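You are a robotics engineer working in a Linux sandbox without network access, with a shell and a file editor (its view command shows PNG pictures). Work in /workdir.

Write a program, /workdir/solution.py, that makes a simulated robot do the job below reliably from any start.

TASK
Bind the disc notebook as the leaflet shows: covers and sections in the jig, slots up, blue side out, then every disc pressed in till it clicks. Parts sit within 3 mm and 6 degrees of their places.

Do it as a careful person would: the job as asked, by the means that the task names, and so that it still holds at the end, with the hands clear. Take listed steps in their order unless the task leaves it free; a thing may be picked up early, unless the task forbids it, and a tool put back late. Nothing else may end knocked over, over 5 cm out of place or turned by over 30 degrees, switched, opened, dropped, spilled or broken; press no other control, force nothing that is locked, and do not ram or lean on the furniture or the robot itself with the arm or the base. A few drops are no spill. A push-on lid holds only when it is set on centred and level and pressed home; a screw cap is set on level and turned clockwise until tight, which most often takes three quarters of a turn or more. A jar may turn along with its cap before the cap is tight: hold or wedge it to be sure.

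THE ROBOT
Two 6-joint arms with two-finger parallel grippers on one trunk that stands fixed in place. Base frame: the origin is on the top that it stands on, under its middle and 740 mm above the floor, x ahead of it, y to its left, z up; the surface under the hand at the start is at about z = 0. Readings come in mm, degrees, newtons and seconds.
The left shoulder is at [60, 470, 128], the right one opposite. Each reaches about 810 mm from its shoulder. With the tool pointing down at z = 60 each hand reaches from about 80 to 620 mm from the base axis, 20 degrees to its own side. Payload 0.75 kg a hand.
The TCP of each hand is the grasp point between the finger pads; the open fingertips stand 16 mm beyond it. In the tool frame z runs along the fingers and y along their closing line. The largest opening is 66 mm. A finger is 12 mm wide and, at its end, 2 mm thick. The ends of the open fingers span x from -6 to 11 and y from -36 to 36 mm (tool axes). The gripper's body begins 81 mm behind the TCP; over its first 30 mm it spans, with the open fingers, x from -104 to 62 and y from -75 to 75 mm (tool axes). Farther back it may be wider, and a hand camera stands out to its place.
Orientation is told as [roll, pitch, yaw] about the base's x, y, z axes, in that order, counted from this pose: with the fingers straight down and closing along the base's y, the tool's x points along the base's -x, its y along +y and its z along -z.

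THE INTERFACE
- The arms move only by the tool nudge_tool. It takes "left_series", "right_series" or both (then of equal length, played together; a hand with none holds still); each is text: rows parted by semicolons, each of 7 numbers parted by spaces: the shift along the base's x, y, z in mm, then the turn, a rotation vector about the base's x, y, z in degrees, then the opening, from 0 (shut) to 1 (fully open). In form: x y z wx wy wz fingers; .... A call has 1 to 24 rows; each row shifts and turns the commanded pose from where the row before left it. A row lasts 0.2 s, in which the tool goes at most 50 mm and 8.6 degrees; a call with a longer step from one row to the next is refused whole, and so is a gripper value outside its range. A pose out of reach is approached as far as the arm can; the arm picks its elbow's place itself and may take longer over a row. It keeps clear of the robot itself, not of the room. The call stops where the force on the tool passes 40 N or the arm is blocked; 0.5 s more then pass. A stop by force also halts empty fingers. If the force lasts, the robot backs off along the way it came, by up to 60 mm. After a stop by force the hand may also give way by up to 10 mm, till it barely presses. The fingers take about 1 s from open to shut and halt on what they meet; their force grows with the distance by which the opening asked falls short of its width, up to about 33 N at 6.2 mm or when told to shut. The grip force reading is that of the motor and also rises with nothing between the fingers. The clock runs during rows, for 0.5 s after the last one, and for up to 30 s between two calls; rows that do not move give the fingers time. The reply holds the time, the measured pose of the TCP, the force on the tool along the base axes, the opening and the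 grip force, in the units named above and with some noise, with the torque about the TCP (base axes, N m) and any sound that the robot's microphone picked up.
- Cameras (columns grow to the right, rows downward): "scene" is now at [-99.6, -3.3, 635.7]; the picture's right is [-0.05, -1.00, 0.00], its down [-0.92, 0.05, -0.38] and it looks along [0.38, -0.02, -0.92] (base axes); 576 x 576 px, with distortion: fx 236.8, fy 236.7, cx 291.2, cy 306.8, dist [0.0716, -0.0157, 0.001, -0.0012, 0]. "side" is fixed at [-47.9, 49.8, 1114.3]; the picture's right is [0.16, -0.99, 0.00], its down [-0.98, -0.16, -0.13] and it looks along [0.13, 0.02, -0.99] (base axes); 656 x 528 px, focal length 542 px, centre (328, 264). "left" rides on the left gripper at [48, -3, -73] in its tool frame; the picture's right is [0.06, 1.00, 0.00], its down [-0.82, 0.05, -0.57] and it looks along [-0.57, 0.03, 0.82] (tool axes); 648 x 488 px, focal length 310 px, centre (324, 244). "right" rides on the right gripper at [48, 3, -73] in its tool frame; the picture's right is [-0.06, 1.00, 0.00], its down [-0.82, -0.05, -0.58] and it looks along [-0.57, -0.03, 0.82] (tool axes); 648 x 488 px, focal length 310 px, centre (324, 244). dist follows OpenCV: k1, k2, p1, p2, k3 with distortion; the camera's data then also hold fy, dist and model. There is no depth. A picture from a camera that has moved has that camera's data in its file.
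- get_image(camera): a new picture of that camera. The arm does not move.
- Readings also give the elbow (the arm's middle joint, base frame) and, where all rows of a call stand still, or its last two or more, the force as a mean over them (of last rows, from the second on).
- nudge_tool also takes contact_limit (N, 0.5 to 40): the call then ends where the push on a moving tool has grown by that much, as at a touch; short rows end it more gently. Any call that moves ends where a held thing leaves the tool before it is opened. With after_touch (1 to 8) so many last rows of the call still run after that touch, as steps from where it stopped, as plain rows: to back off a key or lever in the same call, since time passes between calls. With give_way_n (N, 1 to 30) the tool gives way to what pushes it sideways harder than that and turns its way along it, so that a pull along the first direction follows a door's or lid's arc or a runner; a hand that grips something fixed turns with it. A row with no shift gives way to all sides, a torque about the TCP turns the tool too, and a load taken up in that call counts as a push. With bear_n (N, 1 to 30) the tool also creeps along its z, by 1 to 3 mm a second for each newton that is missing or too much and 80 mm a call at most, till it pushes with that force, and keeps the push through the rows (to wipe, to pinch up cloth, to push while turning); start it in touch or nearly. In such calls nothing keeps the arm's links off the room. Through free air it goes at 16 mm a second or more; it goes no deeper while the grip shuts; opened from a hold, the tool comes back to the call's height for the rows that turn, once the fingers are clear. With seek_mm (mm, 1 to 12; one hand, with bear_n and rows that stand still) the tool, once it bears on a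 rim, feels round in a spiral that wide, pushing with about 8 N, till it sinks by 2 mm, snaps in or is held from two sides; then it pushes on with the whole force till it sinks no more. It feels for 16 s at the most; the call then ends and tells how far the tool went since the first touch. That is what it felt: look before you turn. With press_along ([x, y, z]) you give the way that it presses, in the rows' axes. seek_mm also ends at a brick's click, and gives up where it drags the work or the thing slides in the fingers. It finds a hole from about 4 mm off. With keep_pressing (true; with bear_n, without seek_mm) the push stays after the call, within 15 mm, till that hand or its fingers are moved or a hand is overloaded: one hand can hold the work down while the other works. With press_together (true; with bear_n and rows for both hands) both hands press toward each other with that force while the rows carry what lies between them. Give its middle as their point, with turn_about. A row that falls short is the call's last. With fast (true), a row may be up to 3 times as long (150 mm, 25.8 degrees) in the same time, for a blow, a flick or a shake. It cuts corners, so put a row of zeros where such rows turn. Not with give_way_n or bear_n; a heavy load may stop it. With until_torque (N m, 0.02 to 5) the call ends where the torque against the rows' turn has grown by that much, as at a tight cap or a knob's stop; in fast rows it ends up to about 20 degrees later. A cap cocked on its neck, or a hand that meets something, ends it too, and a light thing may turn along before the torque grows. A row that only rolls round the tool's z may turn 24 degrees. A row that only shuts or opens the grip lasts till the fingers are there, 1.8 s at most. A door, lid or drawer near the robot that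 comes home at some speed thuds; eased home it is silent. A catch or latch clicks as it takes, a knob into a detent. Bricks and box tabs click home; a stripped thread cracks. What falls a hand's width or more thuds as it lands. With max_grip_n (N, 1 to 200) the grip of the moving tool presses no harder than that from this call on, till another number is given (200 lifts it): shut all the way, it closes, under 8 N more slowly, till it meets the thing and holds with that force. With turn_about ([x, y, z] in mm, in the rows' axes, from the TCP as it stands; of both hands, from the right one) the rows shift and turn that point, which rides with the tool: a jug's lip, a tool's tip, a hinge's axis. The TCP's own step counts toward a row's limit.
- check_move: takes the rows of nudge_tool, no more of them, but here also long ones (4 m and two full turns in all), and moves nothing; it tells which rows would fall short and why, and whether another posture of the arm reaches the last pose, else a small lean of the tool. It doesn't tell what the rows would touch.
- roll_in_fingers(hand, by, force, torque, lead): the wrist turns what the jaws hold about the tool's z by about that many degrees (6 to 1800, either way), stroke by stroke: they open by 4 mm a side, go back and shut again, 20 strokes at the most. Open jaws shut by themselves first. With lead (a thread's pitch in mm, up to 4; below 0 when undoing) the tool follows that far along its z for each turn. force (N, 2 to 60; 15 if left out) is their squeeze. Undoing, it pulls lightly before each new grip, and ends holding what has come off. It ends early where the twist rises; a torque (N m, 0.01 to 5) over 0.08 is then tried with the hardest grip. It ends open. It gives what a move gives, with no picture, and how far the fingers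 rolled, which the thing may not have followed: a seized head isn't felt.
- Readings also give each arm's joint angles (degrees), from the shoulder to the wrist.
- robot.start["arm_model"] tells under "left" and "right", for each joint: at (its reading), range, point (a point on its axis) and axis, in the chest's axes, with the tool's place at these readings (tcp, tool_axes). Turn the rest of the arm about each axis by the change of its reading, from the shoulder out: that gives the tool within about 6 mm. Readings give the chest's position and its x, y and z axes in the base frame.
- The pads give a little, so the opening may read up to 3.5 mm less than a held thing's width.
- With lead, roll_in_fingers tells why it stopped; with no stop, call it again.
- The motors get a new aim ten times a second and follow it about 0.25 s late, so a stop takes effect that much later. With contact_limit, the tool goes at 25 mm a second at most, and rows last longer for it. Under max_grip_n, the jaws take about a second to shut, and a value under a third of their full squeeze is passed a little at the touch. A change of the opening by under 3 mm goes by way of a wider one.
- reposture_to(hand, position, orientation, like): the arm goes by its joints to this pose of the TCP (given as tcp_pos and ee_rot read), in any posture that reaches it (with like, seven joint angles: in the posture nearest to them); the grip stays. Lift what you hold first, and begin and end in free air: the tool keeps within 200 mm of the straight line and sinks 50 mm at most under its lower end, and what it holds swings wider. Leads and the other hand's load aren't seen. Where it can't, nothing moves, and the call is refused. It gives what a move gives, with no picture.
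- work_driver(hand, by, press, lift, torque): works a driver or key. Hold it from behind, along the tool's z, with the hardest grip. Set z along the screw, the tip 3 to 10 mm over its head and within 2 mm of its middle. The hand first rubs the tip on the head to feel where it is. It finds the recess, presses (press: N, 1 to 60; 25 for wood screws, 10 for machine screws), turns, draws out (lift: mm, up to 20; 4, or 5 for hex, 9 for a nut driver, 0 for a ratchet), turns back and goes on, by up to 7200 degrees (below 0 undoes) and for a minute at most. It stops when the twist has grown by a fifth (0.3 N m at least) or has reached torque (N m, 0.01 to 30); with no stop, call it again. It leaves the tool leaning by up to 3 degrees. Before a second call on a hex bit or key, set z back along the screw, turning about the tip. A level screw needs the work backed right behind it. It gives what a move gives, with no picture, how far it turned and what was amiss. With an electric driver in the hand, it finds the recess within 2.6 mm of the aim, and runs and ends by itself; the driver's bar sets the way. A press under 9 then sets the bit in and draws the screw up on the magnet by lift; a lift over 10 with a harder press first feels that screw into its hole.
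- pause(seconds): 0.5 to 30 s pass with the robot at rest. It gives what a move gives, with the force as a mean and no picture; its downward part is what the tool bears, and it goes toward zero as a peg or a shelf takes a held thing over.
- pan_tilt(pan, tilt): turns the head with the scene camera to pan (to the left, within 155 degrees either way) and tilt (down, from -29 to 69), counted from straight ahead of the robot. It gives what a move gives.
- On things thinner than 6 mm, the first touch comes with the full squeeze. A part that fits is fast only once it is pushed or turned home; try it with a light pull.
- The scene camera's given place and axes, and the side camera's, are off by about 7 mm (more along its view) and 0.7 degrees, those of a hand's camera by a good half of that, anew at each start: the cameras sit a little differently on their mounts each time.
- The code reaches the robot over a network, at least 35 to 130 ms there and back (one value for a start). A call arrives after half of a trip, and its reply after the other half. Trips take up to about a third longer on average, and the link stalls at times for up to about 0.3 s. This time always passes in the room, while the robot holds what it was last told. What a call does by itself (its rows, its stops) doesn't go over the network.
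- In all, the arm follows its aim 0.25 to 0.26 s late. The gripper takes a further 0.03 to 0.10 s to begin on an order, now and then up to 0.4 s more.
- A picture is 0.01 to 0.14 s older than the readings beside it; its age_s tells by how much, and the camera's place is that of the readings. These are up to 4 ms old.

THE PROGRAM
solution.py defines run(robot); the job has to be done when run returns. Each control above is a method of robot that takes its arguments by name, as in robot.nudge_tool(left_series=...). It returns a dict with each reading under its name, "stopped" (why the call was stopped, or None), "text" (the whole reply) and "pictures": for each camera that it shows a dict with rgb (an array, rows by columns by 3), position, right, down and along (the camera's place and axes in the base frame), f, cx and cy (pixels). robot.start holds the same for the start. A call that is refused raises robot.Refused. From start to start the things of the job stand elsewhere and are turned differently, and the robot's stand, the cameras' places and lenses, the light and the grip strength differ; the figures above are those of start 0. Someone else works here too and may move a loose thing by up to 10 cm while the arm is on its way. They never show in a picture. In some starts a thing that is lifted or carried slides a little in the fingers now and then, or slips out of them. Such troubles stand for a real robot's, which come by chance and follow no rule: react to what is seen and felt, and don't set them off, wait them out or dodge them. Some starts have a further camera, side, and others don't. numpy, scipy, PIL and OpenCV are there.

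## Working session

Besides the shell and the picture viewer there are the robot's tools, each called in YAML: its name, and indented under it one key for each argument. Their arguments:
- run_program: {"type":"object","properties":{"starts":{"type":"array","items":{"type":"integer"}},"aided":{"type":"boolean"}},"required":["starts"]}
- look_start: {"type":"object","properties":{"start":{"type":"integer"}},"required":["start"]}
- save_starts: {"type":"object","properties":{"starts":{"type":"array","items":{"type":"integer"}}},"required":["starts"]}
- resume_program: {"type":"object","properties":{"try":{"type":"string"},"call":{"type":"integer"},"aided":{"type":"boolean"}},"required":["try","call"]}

Start 0 reads:
time_s: 0.0
left_tcp_pos: [300.3, 469.6, 316.3]
left_ee_rot: [0.1, 1.0, 0.0]
left_contact_force: [0.8, -0.1, -0.2]
left_ft_torque: [0.05, -0.02, -0.02]
left_opening: 66.0
left_grip_force: 0.0
left_joint angles: [0.2, -19.5, 0.0, 92.9, -0.1, 107.6, 0.2]
left_elbow: [15.9, 470.1, 431.1]
right_tcp_pos: [283.7, -308.1, 322.4]
right_ee_rot: [-0.6, 0.8, 0.1]
right_contact_force: [0.6, 0.6, -0.5]
right_ft_torque: [-0.02, 0.01, -0.03]
right_opening: 66.0
right_grip_force: 0.1
right_joint angles: [35.9, -12.5, 0.0, 85.4, 0.0, 108.2, 35.7]
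right_elbow: [54.0, -473.9, 434.1]
chest position: [0.1, -0.0, 128.1]
chest axes: [[1.0, 0.0, 0.0], [0.0, 1.0, 0.0], [0.0, 0.0, 1.0]]
head pan, tilt: [-3.1, 67.6]
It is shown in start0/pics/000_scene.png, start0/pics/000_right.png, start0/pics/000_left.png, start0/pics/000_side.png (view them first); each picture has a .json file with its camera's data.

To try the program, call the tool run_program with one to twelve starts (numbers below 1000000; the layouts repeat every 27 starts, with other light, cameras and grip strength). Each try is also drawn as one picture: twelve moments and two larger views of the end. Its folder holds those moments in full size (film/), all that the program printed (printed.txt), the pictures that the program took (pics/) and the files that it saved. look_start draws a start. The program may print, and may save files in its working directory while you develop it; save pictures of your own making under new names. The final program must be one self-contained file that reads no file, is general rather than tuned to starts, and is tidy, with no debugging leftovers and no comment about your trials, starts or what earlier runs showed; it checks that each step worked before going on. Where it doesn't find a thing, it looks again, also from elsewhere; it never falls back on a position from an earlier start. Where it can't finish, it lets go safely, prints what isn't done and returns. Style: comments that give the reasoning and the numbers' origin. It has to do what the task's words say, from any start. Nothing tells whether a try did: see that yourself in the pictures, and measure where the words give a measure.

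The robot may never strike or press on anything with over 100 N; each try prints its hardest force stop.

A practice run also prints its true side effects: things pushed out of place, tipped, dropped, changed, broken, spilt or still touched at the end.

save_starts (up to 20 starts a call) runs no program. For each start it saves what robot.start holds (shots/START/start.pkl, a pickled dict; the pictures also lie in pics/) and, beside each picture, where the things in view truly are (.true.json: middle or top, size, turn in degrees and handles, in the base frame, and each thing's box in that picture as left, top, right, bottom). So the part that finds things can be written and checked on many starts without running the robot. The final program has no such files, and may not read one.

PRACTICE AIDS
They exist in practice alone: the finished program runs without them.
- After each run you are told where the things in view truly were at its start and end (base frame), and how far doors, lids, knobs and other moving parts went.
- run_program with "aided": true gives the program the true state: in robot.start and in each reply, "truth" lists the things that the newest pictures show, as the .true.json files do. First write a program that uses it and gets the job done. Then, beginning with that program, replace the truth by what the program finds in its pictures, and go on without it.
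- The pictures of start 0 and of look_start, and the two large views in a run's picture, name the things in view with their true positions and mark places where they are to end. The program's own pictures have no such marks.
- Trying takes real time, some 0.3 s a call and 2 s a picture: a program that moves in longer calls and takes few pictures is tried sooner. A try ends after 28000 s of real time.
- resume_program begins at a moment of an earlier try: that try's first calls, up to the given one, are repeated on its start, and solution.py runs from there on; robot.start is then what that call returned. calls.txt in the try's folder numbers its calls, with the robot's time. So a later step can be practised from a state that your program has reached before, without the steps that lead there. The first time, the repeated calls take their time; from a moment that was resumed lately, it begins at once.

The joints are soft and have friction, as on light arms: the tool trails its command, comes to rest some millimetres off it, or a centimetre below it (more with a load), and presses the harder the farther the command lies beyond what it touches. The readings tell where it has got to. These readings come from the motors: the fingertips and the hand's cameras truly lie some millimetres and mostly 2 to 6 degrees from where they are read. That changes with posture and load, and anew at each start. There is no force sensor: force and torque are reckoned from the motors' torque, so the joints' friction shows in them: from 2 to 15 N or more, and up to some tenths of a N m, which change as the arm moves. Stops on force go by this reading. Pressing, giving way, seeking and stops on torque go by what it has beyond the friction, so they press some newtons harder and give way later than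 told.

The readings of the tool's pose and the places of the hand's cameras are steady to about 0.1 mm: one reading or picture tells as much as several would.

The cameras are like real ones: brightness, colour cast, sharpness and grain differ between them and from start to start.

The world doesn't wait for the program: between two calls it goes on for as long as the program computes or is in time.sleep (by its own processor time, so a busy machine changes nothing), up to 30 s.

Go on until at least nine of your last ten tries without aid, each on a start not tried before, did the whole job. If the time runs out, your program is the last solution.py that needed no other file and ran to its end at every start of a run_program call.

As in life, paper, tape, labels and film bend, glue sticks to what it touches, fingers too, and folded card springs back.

```bash
cd /workdir; ls -laR . | head -50; nproc; free -g; python3 -V; for f in start0/pics/*.json; do echo $f; cat $f; echo; done
```

```text
.:
total 16
drwxr-xr-x  4 agent agent 4096 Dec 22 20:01 .
drwxr-xr-x 22 root  root  4096 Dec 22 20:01 ..
drwxr-xr-x  2 agent agent 4096 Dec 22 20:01 pics
drwxr-xr-x  3 agent agent 4096 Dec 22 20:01 start0

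./pics:
total 8
drwxr-xr-x 2 agent agent 4096 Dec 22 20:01 .
drwxr-xr-x 4 agent agent 4096 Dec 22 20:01 ..

./start0:
total 12
drwxr-xr-x 3 agent agent 4096 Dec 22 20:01 .
drwxr-xr-x 4 agent agent 4096 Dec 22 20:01 ..
drwxr-xr-x 2 agent agent 4096 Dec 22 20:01 pics

./start0/pics:
total 1840
drwxr-xr-x 2 agent agent   4096 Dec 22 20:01 .
drwxr-xr-x 3 agent agent   4096 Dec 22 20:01 ..
-rw-r--r-- 1 agent agent    194 Jan  1  1970 000_left.json
-rw-r--r-- 1 agent agent 431558 Jan  1  1970 000_left.png
-rw-r--r-- 1 agent agent    196 Jan  1  1970 000_right.json
-rw-r--r-- 1 agent agent 473629 Jan  1  1970 000_right.png
-rw-r--r-- 1 agent agent    273 Jan  1  1970 000_scene.json
-rw-r--r-- 1 agent agent 401517 Jan  1  1970 000_scene.png
-rw-r--r-- 1 agent agent    191 Jan  1  1970 000_side.json
-rw-r--r-- 1 agent agent 544525 Jan  1  1970 000_side.png
2
               total        used        free      shared  buff/cache   available
Mem:               3           0           3           0           0           3
Swap:              0           0           0
Python 3.13.15
start0/pics/000_left.json
{"position": [254.8, 466.5, 390.5], "right": [-0.0607, 0.9982, 0.0039], "down": [0.8273, 0.0481, 0.5596], "along": [0.5584, 0.037, -0.8287], "f": 309.5, "cx": 324.0, "cy": 244.0, "age_s": 0.034}
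start0/pics/000_right.json
{"position": [237.4, -304.6, 395.8], "right": [0.0571, 0.9983, -0.0111], "down": [0.825, -0.0409, 0.5635], "along": [0.5622, -0.0413, -0.826], "f": 309.5, "cx": 324.0, "cy": 244.0, "age_s": 0.023}
start0/pics/000_scene.json
{"position": [-99.6, -3.3, 635.7], "right": [-0.0539, -0.9985, 0.0], "down": [-0.9235, 0.0498, -0.3805], "along": [0.3799, -0.0205, -0.9248], "f": 236.8, "cx": 291.2, "cy": 306.8, "fy": 236.7, "dist": [0.0716, -0.0157, 0.001, -0.0012, 0], "model": "radial", "age_s": 0.014}
start0/pics/000_side.json
{"position": [-47.9, 49.8, 1114.3], "right": [0.1605, -0.987, 0.0], "down": [-0.9783, -0.159, -0.1328], "along": [0.131, 0.0213, -0.9911], "f": 542.0, "cx": 328.0, "cy": 264.0, "age_s": 0.03}
```

View /workdir/start0/pics/000_scene.png

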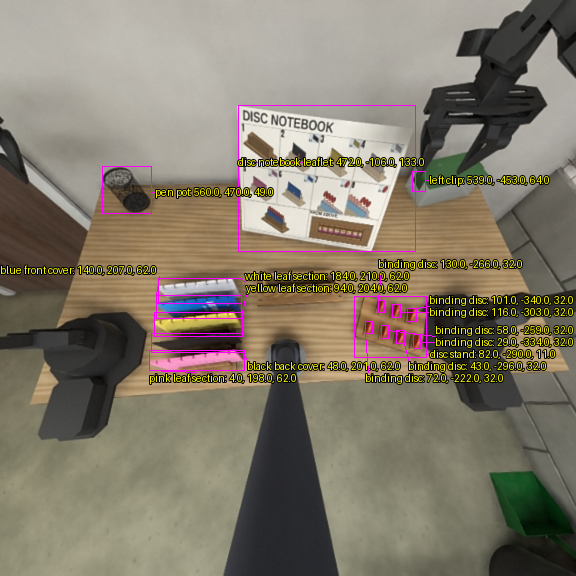

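View /workdir/start0/pics/000_right.png

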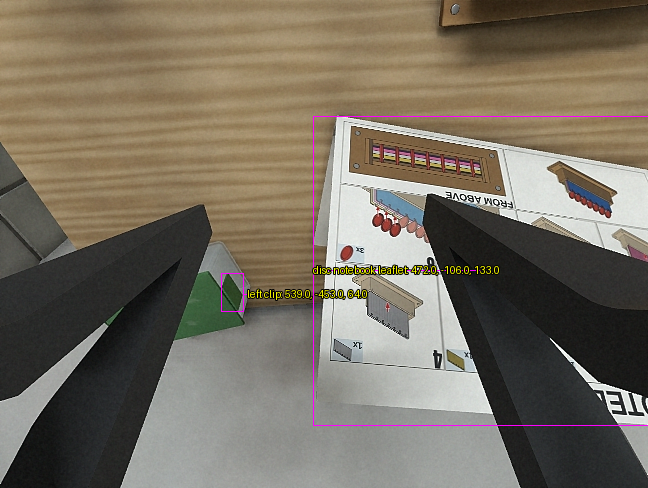

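View /workdir/start0/pics/000_left.png

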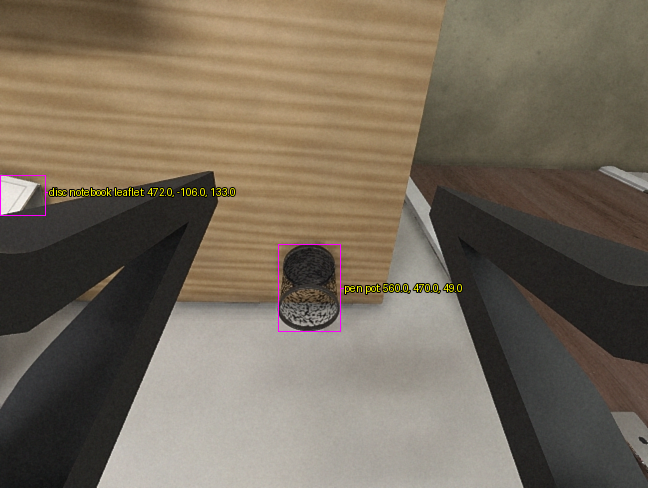

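View /workdir/start0/pics/000_side.png

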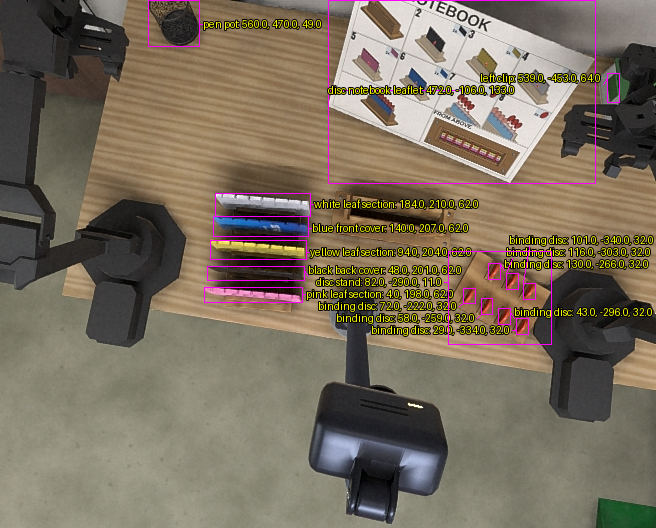

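save_starts:
  starts: [0,1,2,3,4,5,6,7,8,9,10,11,12,13]

```text
shots/0: start.pkl, pics/000_scene.true.json, pics/000_right.true.json, pics/000_left.true.json, pics/000_side.true.json
shots/1: start.pkl, pics/000_scene.true.json, pics/000_right.true.json, pics/000_left.true.json, pics/000_side.true.json
shots/2: start.pkl, pics/000_scene.true.json, pics/000_right.true.json, pics/000_left.true.json, pics/000_side.true.json
shots/3: start.pkl, pics/000_scene.true.json, pics/000_right.true.json, pics/000_left.true.json, pics/000_side.true.json
shots/4: start.pkl, pics/000_scene.true.json, pics/000_right.true.json, pics/000_left.true.json, pics/000_side.true.json
shots/5: start.pkl, pics/000_scene.true.json, pics/000_right.true.json, pics/000_left.true.json, pics/000_side.true.json
shots/6: start.pkl, pics/000_scene.true.json, pics/000_right.true.json, pics/000_left.true.json, pics/000_side.true.json
shots/7: start.pkl, pics/000_scene.true.json, pics/000_right.true.json, pics/000_left.true.json, pics/000_side.true.json
shots/8: start.pkl, pics/000_scene.true.json, pics/000_right.true.json, pics/000_left.true.json, pics/000_side.true.json
shots/9: start.pkl, pics/000_scene.true.json, pics/000_right.true.json, pics/000_left.true.json, pics/000_side.true.json
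shots/10: start.pkl, pics/000_scene.true.json, pics/000_right.true.json, pics/000_left.true.json, pics/000_side.true.json
shots/11: start.pkl, pics/000_scene.true.json, pics/000_right.true.json, pics/000_left.true.json, pics/000_side.true.json
shots/12: start.pkl, pics/000_scene.true.json, pics/000_right.true.json, pics/000_left.true.json, pics/000_side.true.json
shots/13: start.pkl, pics/000_scene.true.json, pics/000_right.true.json, pics/000_left.true.json, pics/000_side.true.json
```

save_starts:
  starts: [14,15,16,17,18,19,20,21,22,23,24,25,26]

```text
shots/14: start.pkl, pics/000_scene.true.json, pics/000_right.true.json, pics/000_left.true.json, pics/000_side.true.json
shots/15: start.pkl, pics/000_scene.true.json, pics/000_right.true.json, pics/000_left.true.json, pics/000_side.true.json
shots/16: start.pkl, pics/000_scene.true.json, pics/000_right.true.json, pics/000_left.true.json, pics/000_side.true.json
shots/17: start.pkl, pics/000_scene.true.json, pics/000_right.true.json, pics/000_left.true.json, pics/000_side.true.json
shots/18: start.pkl, pics/000_scene.true.json, pics/000_right.true.json, pics/000_left.true.json, pics/000_side.true.json
shots/19: start.pkl, pics/000_scene.true.json, pics/000_right.true.json, pics/000_left.true.json, pics/000_side.true.json
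shots/20: start.pkl, pics/000_scene.true.json, pics/000_right.true.json, pics/000_left.true.json, pics/000_side.true.json
shots/21: start.pkl, pics/000_scene.true.json, pics/000_right.true.json, pics/000_left.true.json, pics/000_side.true.json
shots/22: start.pkl, pics/000_scene.true.json, pics/000_right.true.json, pics/000_left.true.json, pics/000_side.true.json
shots/23: start.pkl, pics/000_scene.true.json, pics/000_right.true.json, pics/000_left.true.json, pics/000_side.true.json
shots/24: start.pkl, pics/000_scene.true.json, pics/000_right.true.json, pics/000_left.true.json, pics/000_side.true.json
shots/25: start.pkl, pics/000_scene.true.json, pics/000_right.true.json, pics/000_left.true.json, pics/000_side.true.json
shots/26: start.pkl, pics/000_scene.true.json, pics/000_right.true.json, pics/000_left.true.json, pics/000_side.true.json
```

```bash
cd /workdir; ls shots/0 shots/0/pics; cat shots/0/pics/000_scene.true.json; echo; python3 -c "
import pickle
d=pickle.load(open('shots/0/start.pkl','rb'))
for k,v in d.items():
    if k!='pictures': print(k, v)
for k,v in d['pictures'].items():
    print(k, {a:(b if a!='rgb' else b.shape) for a,b in v.items()})
"
```

```text
shots/0:
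pics
start.pkl

shots/0/pics:
000_left.json
000_left.png
000_left.true.json
000_right.json
000_right.png
000_right.true.json
000_scene.json
000_scene.png
000_scene.true.json
000_side.json
000_side.png
000_side.true.json
{"time_s": 0.0, "things": [{"name": "black back cover", "centre": [48.0, 201.0, 62.0], "size": [178.0, 2.0, 100.0], "yaw": -86.0, "tilt": 2, "foot_top_z": [12.0, 112.0], "box": [151, 333, 243, 352]}, {"name": "yellow leaf section", "centre": [94.0, 204.0, 62.0], "size": [178.0, 6.0, 100.0], "yaw": -86.0, "tilt": 0, "foot_top_z": [12.0, 112.0], "box": [154, 312, 242, 336]}, {"name": "white leaf section", "centre": [184.0, 210.0, 62.0], "size": [178.0, 6.0, 100.0], "yaw": -86.0, "tilt": 0, "foot_top_z": [12.0, 112.0], "box": [158, 278, 241, 303]}, {"name": "pink leaf section", "centre": [4.0, 198.0, 62.0], "size": [178.0, 6.0, 100.0], "yaw": -86.0, "tilt": 0, "foot_top_z": [12.0, 112.0], "box": [149, 350, 244, 370]}, {"name": "blue front cover", "centre": [140.0, 207.0, 62.0], "size": [178.0, 2.0, 100.0], "yaw": -86.0, "tilt": 2, "foot_top_z": [12.0, 112.0], "box": [156, 295, 241, 318]}, {"name": "binding disc", "centre": [72.0, -222.0, 32.0], "size": [5.0, 36.0, 36.0], "yaw": -111.0, "tilt": 4, "foot_top_z": [13.0, 51.0], "box": [365, 321, 372, 333]}, {"name": "binding disc", "centre": [58.0, -259.0, 32.0], "size": [5.0, 36.0, 36.0], "yaw": -111.0, "tilt": 4, "foot_top_z": [13.0, 51.0], "box": [381, 325, 388, 338]}, {"name": "binding disc", "centre": [43.0, -296.0, 32.0], "size": [5.0, 36.0, 36.0], "yaw": -111.0, "tilt": 4, "foot_top_z": [13.0, 51.0], "box": [396, 330, 404, 343]}, {"name": "binding disc", "centre": [29.0, -334.0, 32.0], "size": [5.0, 36.0, 36.0], "yaw": -111.0, "tilt": 4, "foot_top_z": [13.0, 51.0], "box": [413, 334, 420, 348]}, {"name": "binding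 disc", "centre": [130.0, -266.0, 32.0], "size": [5.0, 36.0, 36.0], "yaw": -111.0, "tilt": 4, "foot_top_z": [13.0, 51.0], "box": [378, 300, 384, 312]}, {"name": "binding disc", "centre": [116.0, -303.0, 32.0], "size": [5.0, 36.0, 36.0], "yaw": -111.0, "tilt": 4, "foot_top_z": [13.0, 51.0], "box": [392, 304, 400, 317]}, {"name": "binding disc", "centre": [101.0, -340.0, 32.0], "size": [5.0, 36.0, 36.0], "yaw": -111.0, "tilt": 4, "foot_top_z": [13.0, 51.0], "box": [407, 308, 416, 321]}, {"name": "disc notebook leaflet", "centre": [472.0, -106.0, 133.0], "size": [420.0, 193.0, 265.0], "yaw": -105.0, "tilt": 0, "foot_top_z": [0.0, 265.0], "box": [238, 105, 415, 251]}, {"name": "disc stand", "centre": [82.0, -290.0, 11.0], "size": [170.0, 124.0, 22.0], "yaw": -111.0, "tilt": 0, "foot_top_z": [0.0, 22.0], "box": [354, 296, 426, 357]}, {"name": "pen pot", "centre": [560.0, 470.0, 49.0], "size": [80.0, 80.0, 98.0], "yaw": -90.0, "tilt": 0, "foot_top_z": [0.0, 98.0], "box": [102, 166, 151, 213]}, {"name": "left clip", "centre": [539.0, -453.0, 64.0], "handles": [[539.0, -452.0, 50.0]], "moves": "turns", "axis": [0.98, 0.21, 0.0], "pivot": [540.0, -454.0, 78.0], "now": -0.0, "shut_open": [0.0, 100.0], "box": [412, 171, 425, 191]}]}
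stopped None
text time_s: 0.0
left_tcp_pos: [300.3, 469.6, 316.3]
left_ee_rot: [0.1, 1.0, 0.0]
left_contact_force: [0.8, -0.1, -0.2]
left_ft_torque: [0.05, -0.02, -0.02]
left_opening: 66.0
left_grip_force: 0.0
left_joint angles: [0.2, -19.5, 0.0, 92.9, -0.1, 107.6, 0.2]
left_elbow: [15.9, 470.1, 431.1]
right_tcp_pos: [283.7, -308.1, 322.4]
right_ee_rot: [-0.6, 0.8, 0.1]
right_contact_force: [0.6, 0.6, -0.5]
right_ft_torque: [-0.02, 0.01, -0.03]
right_opening: 66.0
right_grip_force: 0.1
right_joint angles: [35.9, -12.5, 0.0, 85.4, 0.0, 108.2, 35.7]
right_elbow: [54.0, -473.9, 434.1]
chest position: [0.1, -0.0, 128.1]
chest axes: [[1.0, 0.0, 0.0], [0.0, 1.0, 0.0], [0.0, 0.0, 1.0]]
head pan, tilt: [-3.1, 67.6]
time_s 0.0
left_tcp_pos [300.3, 469.6, 316.3]
left_ee_rot [0.1, 1.0, 0.0]
left_contact_force [0.8, -0.1, -0.2]
left_ft_torque [0.05, -0.02, -0.02]
left_opening 66.0
left_grip_force 0.0
left_joint angles [0.2, -19.5, 0.0, 92.9, -0.1, 107.6, 0.2]
left_elbow [15.9, 470.1, 431.1]
right_tcp_pos [283.7, -308.1, 322.4]
right_ee_rot [-0.6, 0.8, 0.1]
right_contact_force [0.6, 0.6, -0.5]
right_ft_torque [-0.02, 0.01, -0.03]
right_opening 66.0
right_grip_force 0.1
right_joint angles [35.9, -12.5, 0.0, 85.4, 0.0, 108.2, 35.7]
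right_elbow [54.0, -473.9, 434.1]
chest position [0.1, -0.0, 128.1]
chest axes [[1.0, 0.0, 0.0], [0.0, 1.0, 0.0], [0.0, 0.0, 1.0]]
head pan, tilt [-3.1, 67.6]
arm_model {'left': {'at': [0.22, -19.47, 0.0, 92.95, -0.12, 107.57, 0.15], 'range': [[-175.0, 175.0], [-104.0, 70.0], [0.0, 0.0], [2.0, 178.0], [-175.0, 175.0], [-105.0, 126.0], [-175.0, 175.0]], 'point': [[60.0, 470.0, -48.0], [60.0, 470.0, 0.0], [60.0, 470.0, 0.0], [16.1, 470.2, 302.7], [207.9, 469.4, 359.6], [303.7, 469.1, 388.1], [301.8, 469.3, 283.3]], 'axis': [[0.0, 0.0, -1.0], [0.0039, 1.0, 0.0], [0.0, 0.0, 0.0], [0.0039, 1.0, 0.0], [-0.9587, 0.0037, -0.2844], [0.0033, 1.0, 0.002], [0.0183, -0.002, 0.9998]], 'slides': [False, False, False, False, False, False, False], 'tcp': [300.2, 469.5, 188.3], 'tool_axes': [[-0.9998, -0.0002, 0.0175], [-0.0002, 1.0, 0.002], [-0.0175, 0.002, -0.9998]]}, 'right': {'at': [35.91, -12.55, 0.0, 85.42, -0.05, 108.15, 35.72], 'range': [[-175.0, 175.0], [-104.0, 70.0], [0.0, 0.0], [2.0, 178.0], [-175.0, 175.0], [-105.0, 126.0], [-175.0, 175.0]], 'point': [[60.0, -470.0, -48.0], [60.0, -470.0, 0.0], [60.0, -470.0, 0.0], [54.3, -474.1, 305.8], [209.1, -362.0, 364.7], [286.5, -306.0, 394.2], [285.0, -307.2, 289.4]], 'axis': [[0.0, 0.0, 1.0], [-0.5865, 0.81, 0.0], [0.0, 0.0, 0.0], [-0.5865, 0.81, 0.0], [0.7741, 0.5605, 0.2945], [-0.5863, 0.8101, -0.0008], [-0.014, -0.0111, -0.9998]], 'slides': [False, False, False, False, False, False, False], 'tcp': [283.8, -308.2, 194.4], 'tool_axes': [[-0.9999, -0.0021, 0.0132], [-0.0022, 0.9999, -0.0111], [-0.0132, -0.0111, -0.9999]]}}
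scene {'position': array([-99.6,  -3.3, 635.7]), 'right': array([-0.0539, -0.9985,  0.    ]), 'down': array([-0.9235,  0.0498, -0.3805]), 'along': array([ 0.3799, -0.0205, -0.9248]), 'f': 236.8, 'cx': 291.2, 'cy': 306.8, 'fy': 236.7, 'dist': array([ 0.0716, -0.0157,  0.001 , -0.0012,  0.    ]), 'model': 'radial', 'age_s': 0.014, 'rgb': (576, 576, 3)}
right {'position': array([ 237.4, -304.6,  395.8]), 'right': array([ 0.0571,  0.9983, -0.0111]), 'down': array([ 0.825 , -0.0409,  0.5635]), 'along': array([ 0.5622, -0.0413, -0.826 ]), 'f': 309.5, 'cx': 324.0, 'cy': 244.0, 'age_s': 0.023, 'rgb': (488, 648, 3)}
left {'position': array([254.8, 466.5, 390.5]), 'right': array([-0.0607,  0.9982,  0.0039]), 'down': array([0.8273, 0.0481, 0.5596]), 'along': array([ 0.5584,  0.037 , -0.8287]), 'f': 309.5, 'cx': 324.0, 'cy': 244.0, 'age_s': 0.034, 'rgb': (488, 648, 3)}
side {'position': array([ -47.9,   49.8, 1114.3]), 'right': array([ 0.1605, -0.987 ,  0.    ]), 'down': array([-0.9783, -0.159 , -0.1328]), 'along': array([ 0.131 ,  0.0213, -0.9911]), 'f': 542.0, 'cx': 328.0, 'cy': 264.0, 'age_s': 0.03, 'rgb': (528, 656, 3)}
```

```bash
cd /workdir; python3 -c "
from PIL import Image
ims=[Image.open(f'shots/{i}/pics/000_scene.png').crop((40,60,560,420)) for i in range(27)]
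for p in range(3):
    W=Image.new('RGB',(520*3,360*3))
    for k in range(9):
        W.paste(ims[p*9+k],((k%3)*520,(k//3)*360))
    W.save(f'pics/ov{p}.png')
im=Image.open('shots/0/pics/000_side.png').crop((320,0,620,200)).resize((1500,1000),Image.LANCZOS); im.save('pics/leaf0.png')
"
python3 - <<'E'
import json,os
for i in range(27):
    t={}
    for c in ['scene','side','left','right']:
        f=f'/workdir/shots/{i}/pics/000_{c}.true.json'
        if os.path.exists(f):
            for th in json.load(open(f))['things']:
                t[(th['name'],tuple(th['centre']))]=th
    print(i, 'side' if os.path.exists(f'/workdir/shots/{i}/pics/000_side.png') else '')
    nd=0
    for (n,c),th in t.items():
        if n=='binding disc': nd+=1; ds=th.get('size'); continue
        print('    ',n,c,th.get('size'),th.get('yaw'),th.get('tilt'))
    print('     discs',nd,ds)
    if i>=8: break
E
```

```text
0 side
     black back cover (48.0, 201.0, 62.0) [178.0, 2.0, 100.0] -86.0 2
     yellow leaf section (94.0, 204.0, 62.0) [178.0, 6.0, 100.0] -86.0 0
     white leaf section (184.0, 210.0, 62.0) [178.0, 6.0, 100.0] -86.0 0
     pink leaf section (4.0, 198.0, 62.0) [178.0, 6.0, 100.0] -86.0 0
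     blue front cover (140.0, 207.0, 62.0) [178.0, 2.0, 100.0] -86.0 2
     disc notebook leaflet (472.0, -106.0, 133.0) [420.0, 193.0, 265.0] -105.0 0
     disc stand (82.0, -290.0, 11.0) [170.0, 124.0, 22.0] -111.0 0
     pen pot (560.0, 470.0, 49.0) [80.0, 80.0, 98.0] -90.0 0
     left clip (539.0, -453.0, 64.0) None None None
     discs 7 [5.0, 36.0, 36.0]
1 side
     black back cover (41.0, 176.0, 62.0) [178.0, 2.0, 100.0] -61.0 2
     yellow leaf section (82.0, 198.0, 62.0) [178.0, 6.0, 100.0] -61.0 0
     white leaf section (161.0, 241.0, 62.0) [178.0, 6.0, 100.0] -61.0 0
     pink leaf section (3.0, 156.0, 62.0) [178.0, 6.0, 100.0] -61.0 0
     blue front cover (123.0, 221.0, 62.0) [178.0, 2.0, 100.0] -61.0 2
     pen pot (510.0, 470.0, 49.0) [80.0, 80.0, 98.0] -90.0 0
     left clip (489.0, -453.0, 64.0) None None None
     box lid (510.0, -550.0, 78.0) [191.0, 111.0, 6.0] -78.0 0
     disc stand (255.0, -329.0, 11.0) [170.0, 124.0, 22.0] -108.0 0
     discs 7 [5.0, 36.0, 36.0]
2 side
     black back cover (101.0, 256.0, 62.0) [178.0, 2.0, 100.0] -75.0 2
     yellow leaf section (146.0, 268.0, 62.0) [178.0, 6.0, 100.0] -75.0 0
     white leaf section (233.0, 291.0, 62.0) [178.0, 6.0, 100.0] -75.0 0
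     pink leaf section (59.0, 245.0, 62.0) [178.0, 6.0, 100.0] -75.0 0
     blue front cover (190.0, 280.0, 62.0) [178.0, 2.0, 100.0] -75.0 2
     disc notebook leaflet (422.0, 38.0, 133.0) [420.0, 193.0, 265.0] -93.0 0
     sheet rack (146.0, 268.0, 21.0) [140.0, 230.0, 42.0] -75.0 0
     left clip (490.0, -403.0, 64.0) None None None
     disc stand (92.0, -289.0, 11.0) [170.0, 124.0, 22.0] -96.0 0
     discs 7 [5.0, 36.0, 36.0]
3 side
     black back cover (149.0, 211.0, 62.0) [178.0, 2.0, 100.0] -67.0 2
     yellow leaf section (191.0, 229.0, 62.0) [178.0, 6.0, 100.0] -67.0 0
     white leaf section (275.0, 264.0, 62.0) [178.0, 6.0, 100.0] -67.0 0
     pink leaf section (108.0, 194.0, 62.0) [178.0, 6.0, 100.0] -67.0 0
     blue front cover (234.0, 247.0, 62.0) [178.0, 2.0, 100.0] -67.0 2
     disc notebook leaflet (393.0, -125.0, 133.0) [420.0, 193.0, 265.0] -97.0 0
     sheet rack (191.0, 229.0, 21.0) [140.0, 230.0, 42.0] -67.0 0
     disc stand (96.0, -245.0, 11.0) [170.0, 124.0, 22.0] -72.0 0
     left clip (539.0, -453.0, 64.0) None None None
     discs 7 [5.0, 36.0, 36.0]
4 side
     black back cover (77.0, 164.0, 62.0) [178.0, 2.0, 100.0] -58.0 2
     yellow leaf section (116.0, 189.0, 62.0) [178.0, 6.0, 100.0] -58.0 0
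     white leaf section (193.0, 236.0, 62.0) [178.0, 6.0, 100.0] -58.0 0
     pink leaf section (40.0, 141.0, 62.0) [178.0, 6.0, 100.0] -58.0 0
     blue front cover (156.0, 213.0, 62.0) [178.0, 2.0, 100.0] -58.0 2
     disc notebook leaflet (454.0, -97.0, 133.0) [420.0, 193.0, 265.0] -84.0 0
     sheet rack (116.0, 189.0, 21.0) [140.0, 230.0, 42.0] -58.0 0
     disc stand (159.0, -310.0, 11.0) [170.0, 124.0, 22.0] -99.0 0
     left clip (539.0, -453.0, 64.0) None None None
     discs 7 [5.0, 36.0, 36.0]
5 side
     black back cover (99.0, 255.0, 62.0) [178.0, 2.0, 100.0] -77.0 2
     yellow leaf section (144.0, 265.0, 62.0) [178.0, 6.0, 100.0] -77.0 0
     white leaf section (232.0, 285.0, 62.0) [178.0, 6.0, 100.0] -77.0 0
     pink leaf section (56.0, 246.0, 62.0) [178.0, 6.0, 100.0] -77.0 0
     blue front cover (190.0, 275.0, 62.0) [178.0, 2.0, 100.0] -77.0 2
     disc notebook leaflet (407.0, 18.0, 133.0) [420.0, 193.0, 265.0] -91.0 0
     sheet rack (144.0, 265.0, 21.0) [140.0, 230.0, 42.0] -77.0 0
     left clip (490.0, -403.0, 64.0) None None None
     pen pot (510.0, 520.0, 49.0) [80.0, 80.0, 98.0] -90.0 0
     discs 7 [5.0, 36.0, 36.0]
6 side
     black back cover (107.0, 220.0, 62.0) [178.0, 2.0, 100.0] -91.0 2
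     yellow leaf section (154.0, 219.0, 62.0) [178.0, 6.0, 100.0] -91.0 0
     white leaf section (244.0, 218.0, 62.0) [178.0, 6.0, 100.0] -91.0 0
     pink leaf section (64.0, 221.0, 62.0) [178.0, 6.0, 100.0] -91.0 0
     blue front cover (200.0, 219.0, 62.0) [178.0, 2.0, 100.0] -91.0 2
     disc notebook leaflet (441.0, 47.0, 133.0) [420.0, 193.0, 265.0] -95.0 0
     disc stand (212.0, -310.0, 11.0) [170.0, 124.0, 22.0] -97.0 0
     left clip (539.0, -453.0, 64.0) None None None
     sheet rack (154.0, 219.0, 21.0) [140.0, 230.0, 42.0] -91.0 0
     discs 7 [5.0, 36.0, 36.0]
7 side
     black back cover (165.0, 210.0, 62.0) [178.0, 2.0, 100.0] -92.0 2
     yellow leaf section (211.0, 208.0, 62.0) [178.0, 6.0, 100.0] -92.0 0
     white leaf section (301.0, 206.0, 62.0) [178.0, 6.0, 100.0] -92.0 0
     pink leaf section (121.0, 211.0, 62.0) [178.0, 6.0, 100.0] -92.0 0
     blue front cover (257.0, 207.0, 62.0) [178.0, 2.0, 100.0] -92.0 2
     disc notebook leaflet (414.0, -153.0, 133.0) [420.0, 193.0, 265.0] -99.0 0
     sheet rack (211.0, 208.0, 21.0) [140.0, 230.0, 42.0] -92.0 0
     disc stand (52.0, -193.0, 11.0) [170.0, 124.0, 22.0] -96.0 0
     pen pot (560.0, 470.0, 49.0) [80.0, 80.0, 98.0] -90.0 0
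     discs 7 [5.0, 36.0, 36.0]
8 side
     black back cover (95.0, 271.0, 62.0) [178.0, 2.0, 100.0] -88.0 2
     yellow leaf section (141.0, 273.0, 62.0) [178.0, 6.0, 100.0] -88.0 0
     white leaf section (231.0, 276.0, 62.0) [178.0, 6.0, 100.0] -88.0 0
     pink leaf section (51.0, 269.0, 62.0) [178.0, 6.0, 100.0] -88.0 0
     blue front cover (187.0, 275.0, 62.0) [178.0, 2.0, 100.0] -88.0 2
     box lid (510.0, -500.0, 78.0) [191.0, 111.0, 6.0] -78.0 0
     left clip (489.0, -403.0, 64.0) None None None
     clip box (510.0, -500.0, 38.0) [187.0, 107.0, 75.0] -78.0 0
     disc notebook leaflet (411.0, 89.0, 133.0) [420.0, 193.0, 265.0] -98.0 0
     discs 7 [5.0, 36.0, 36.0]
```

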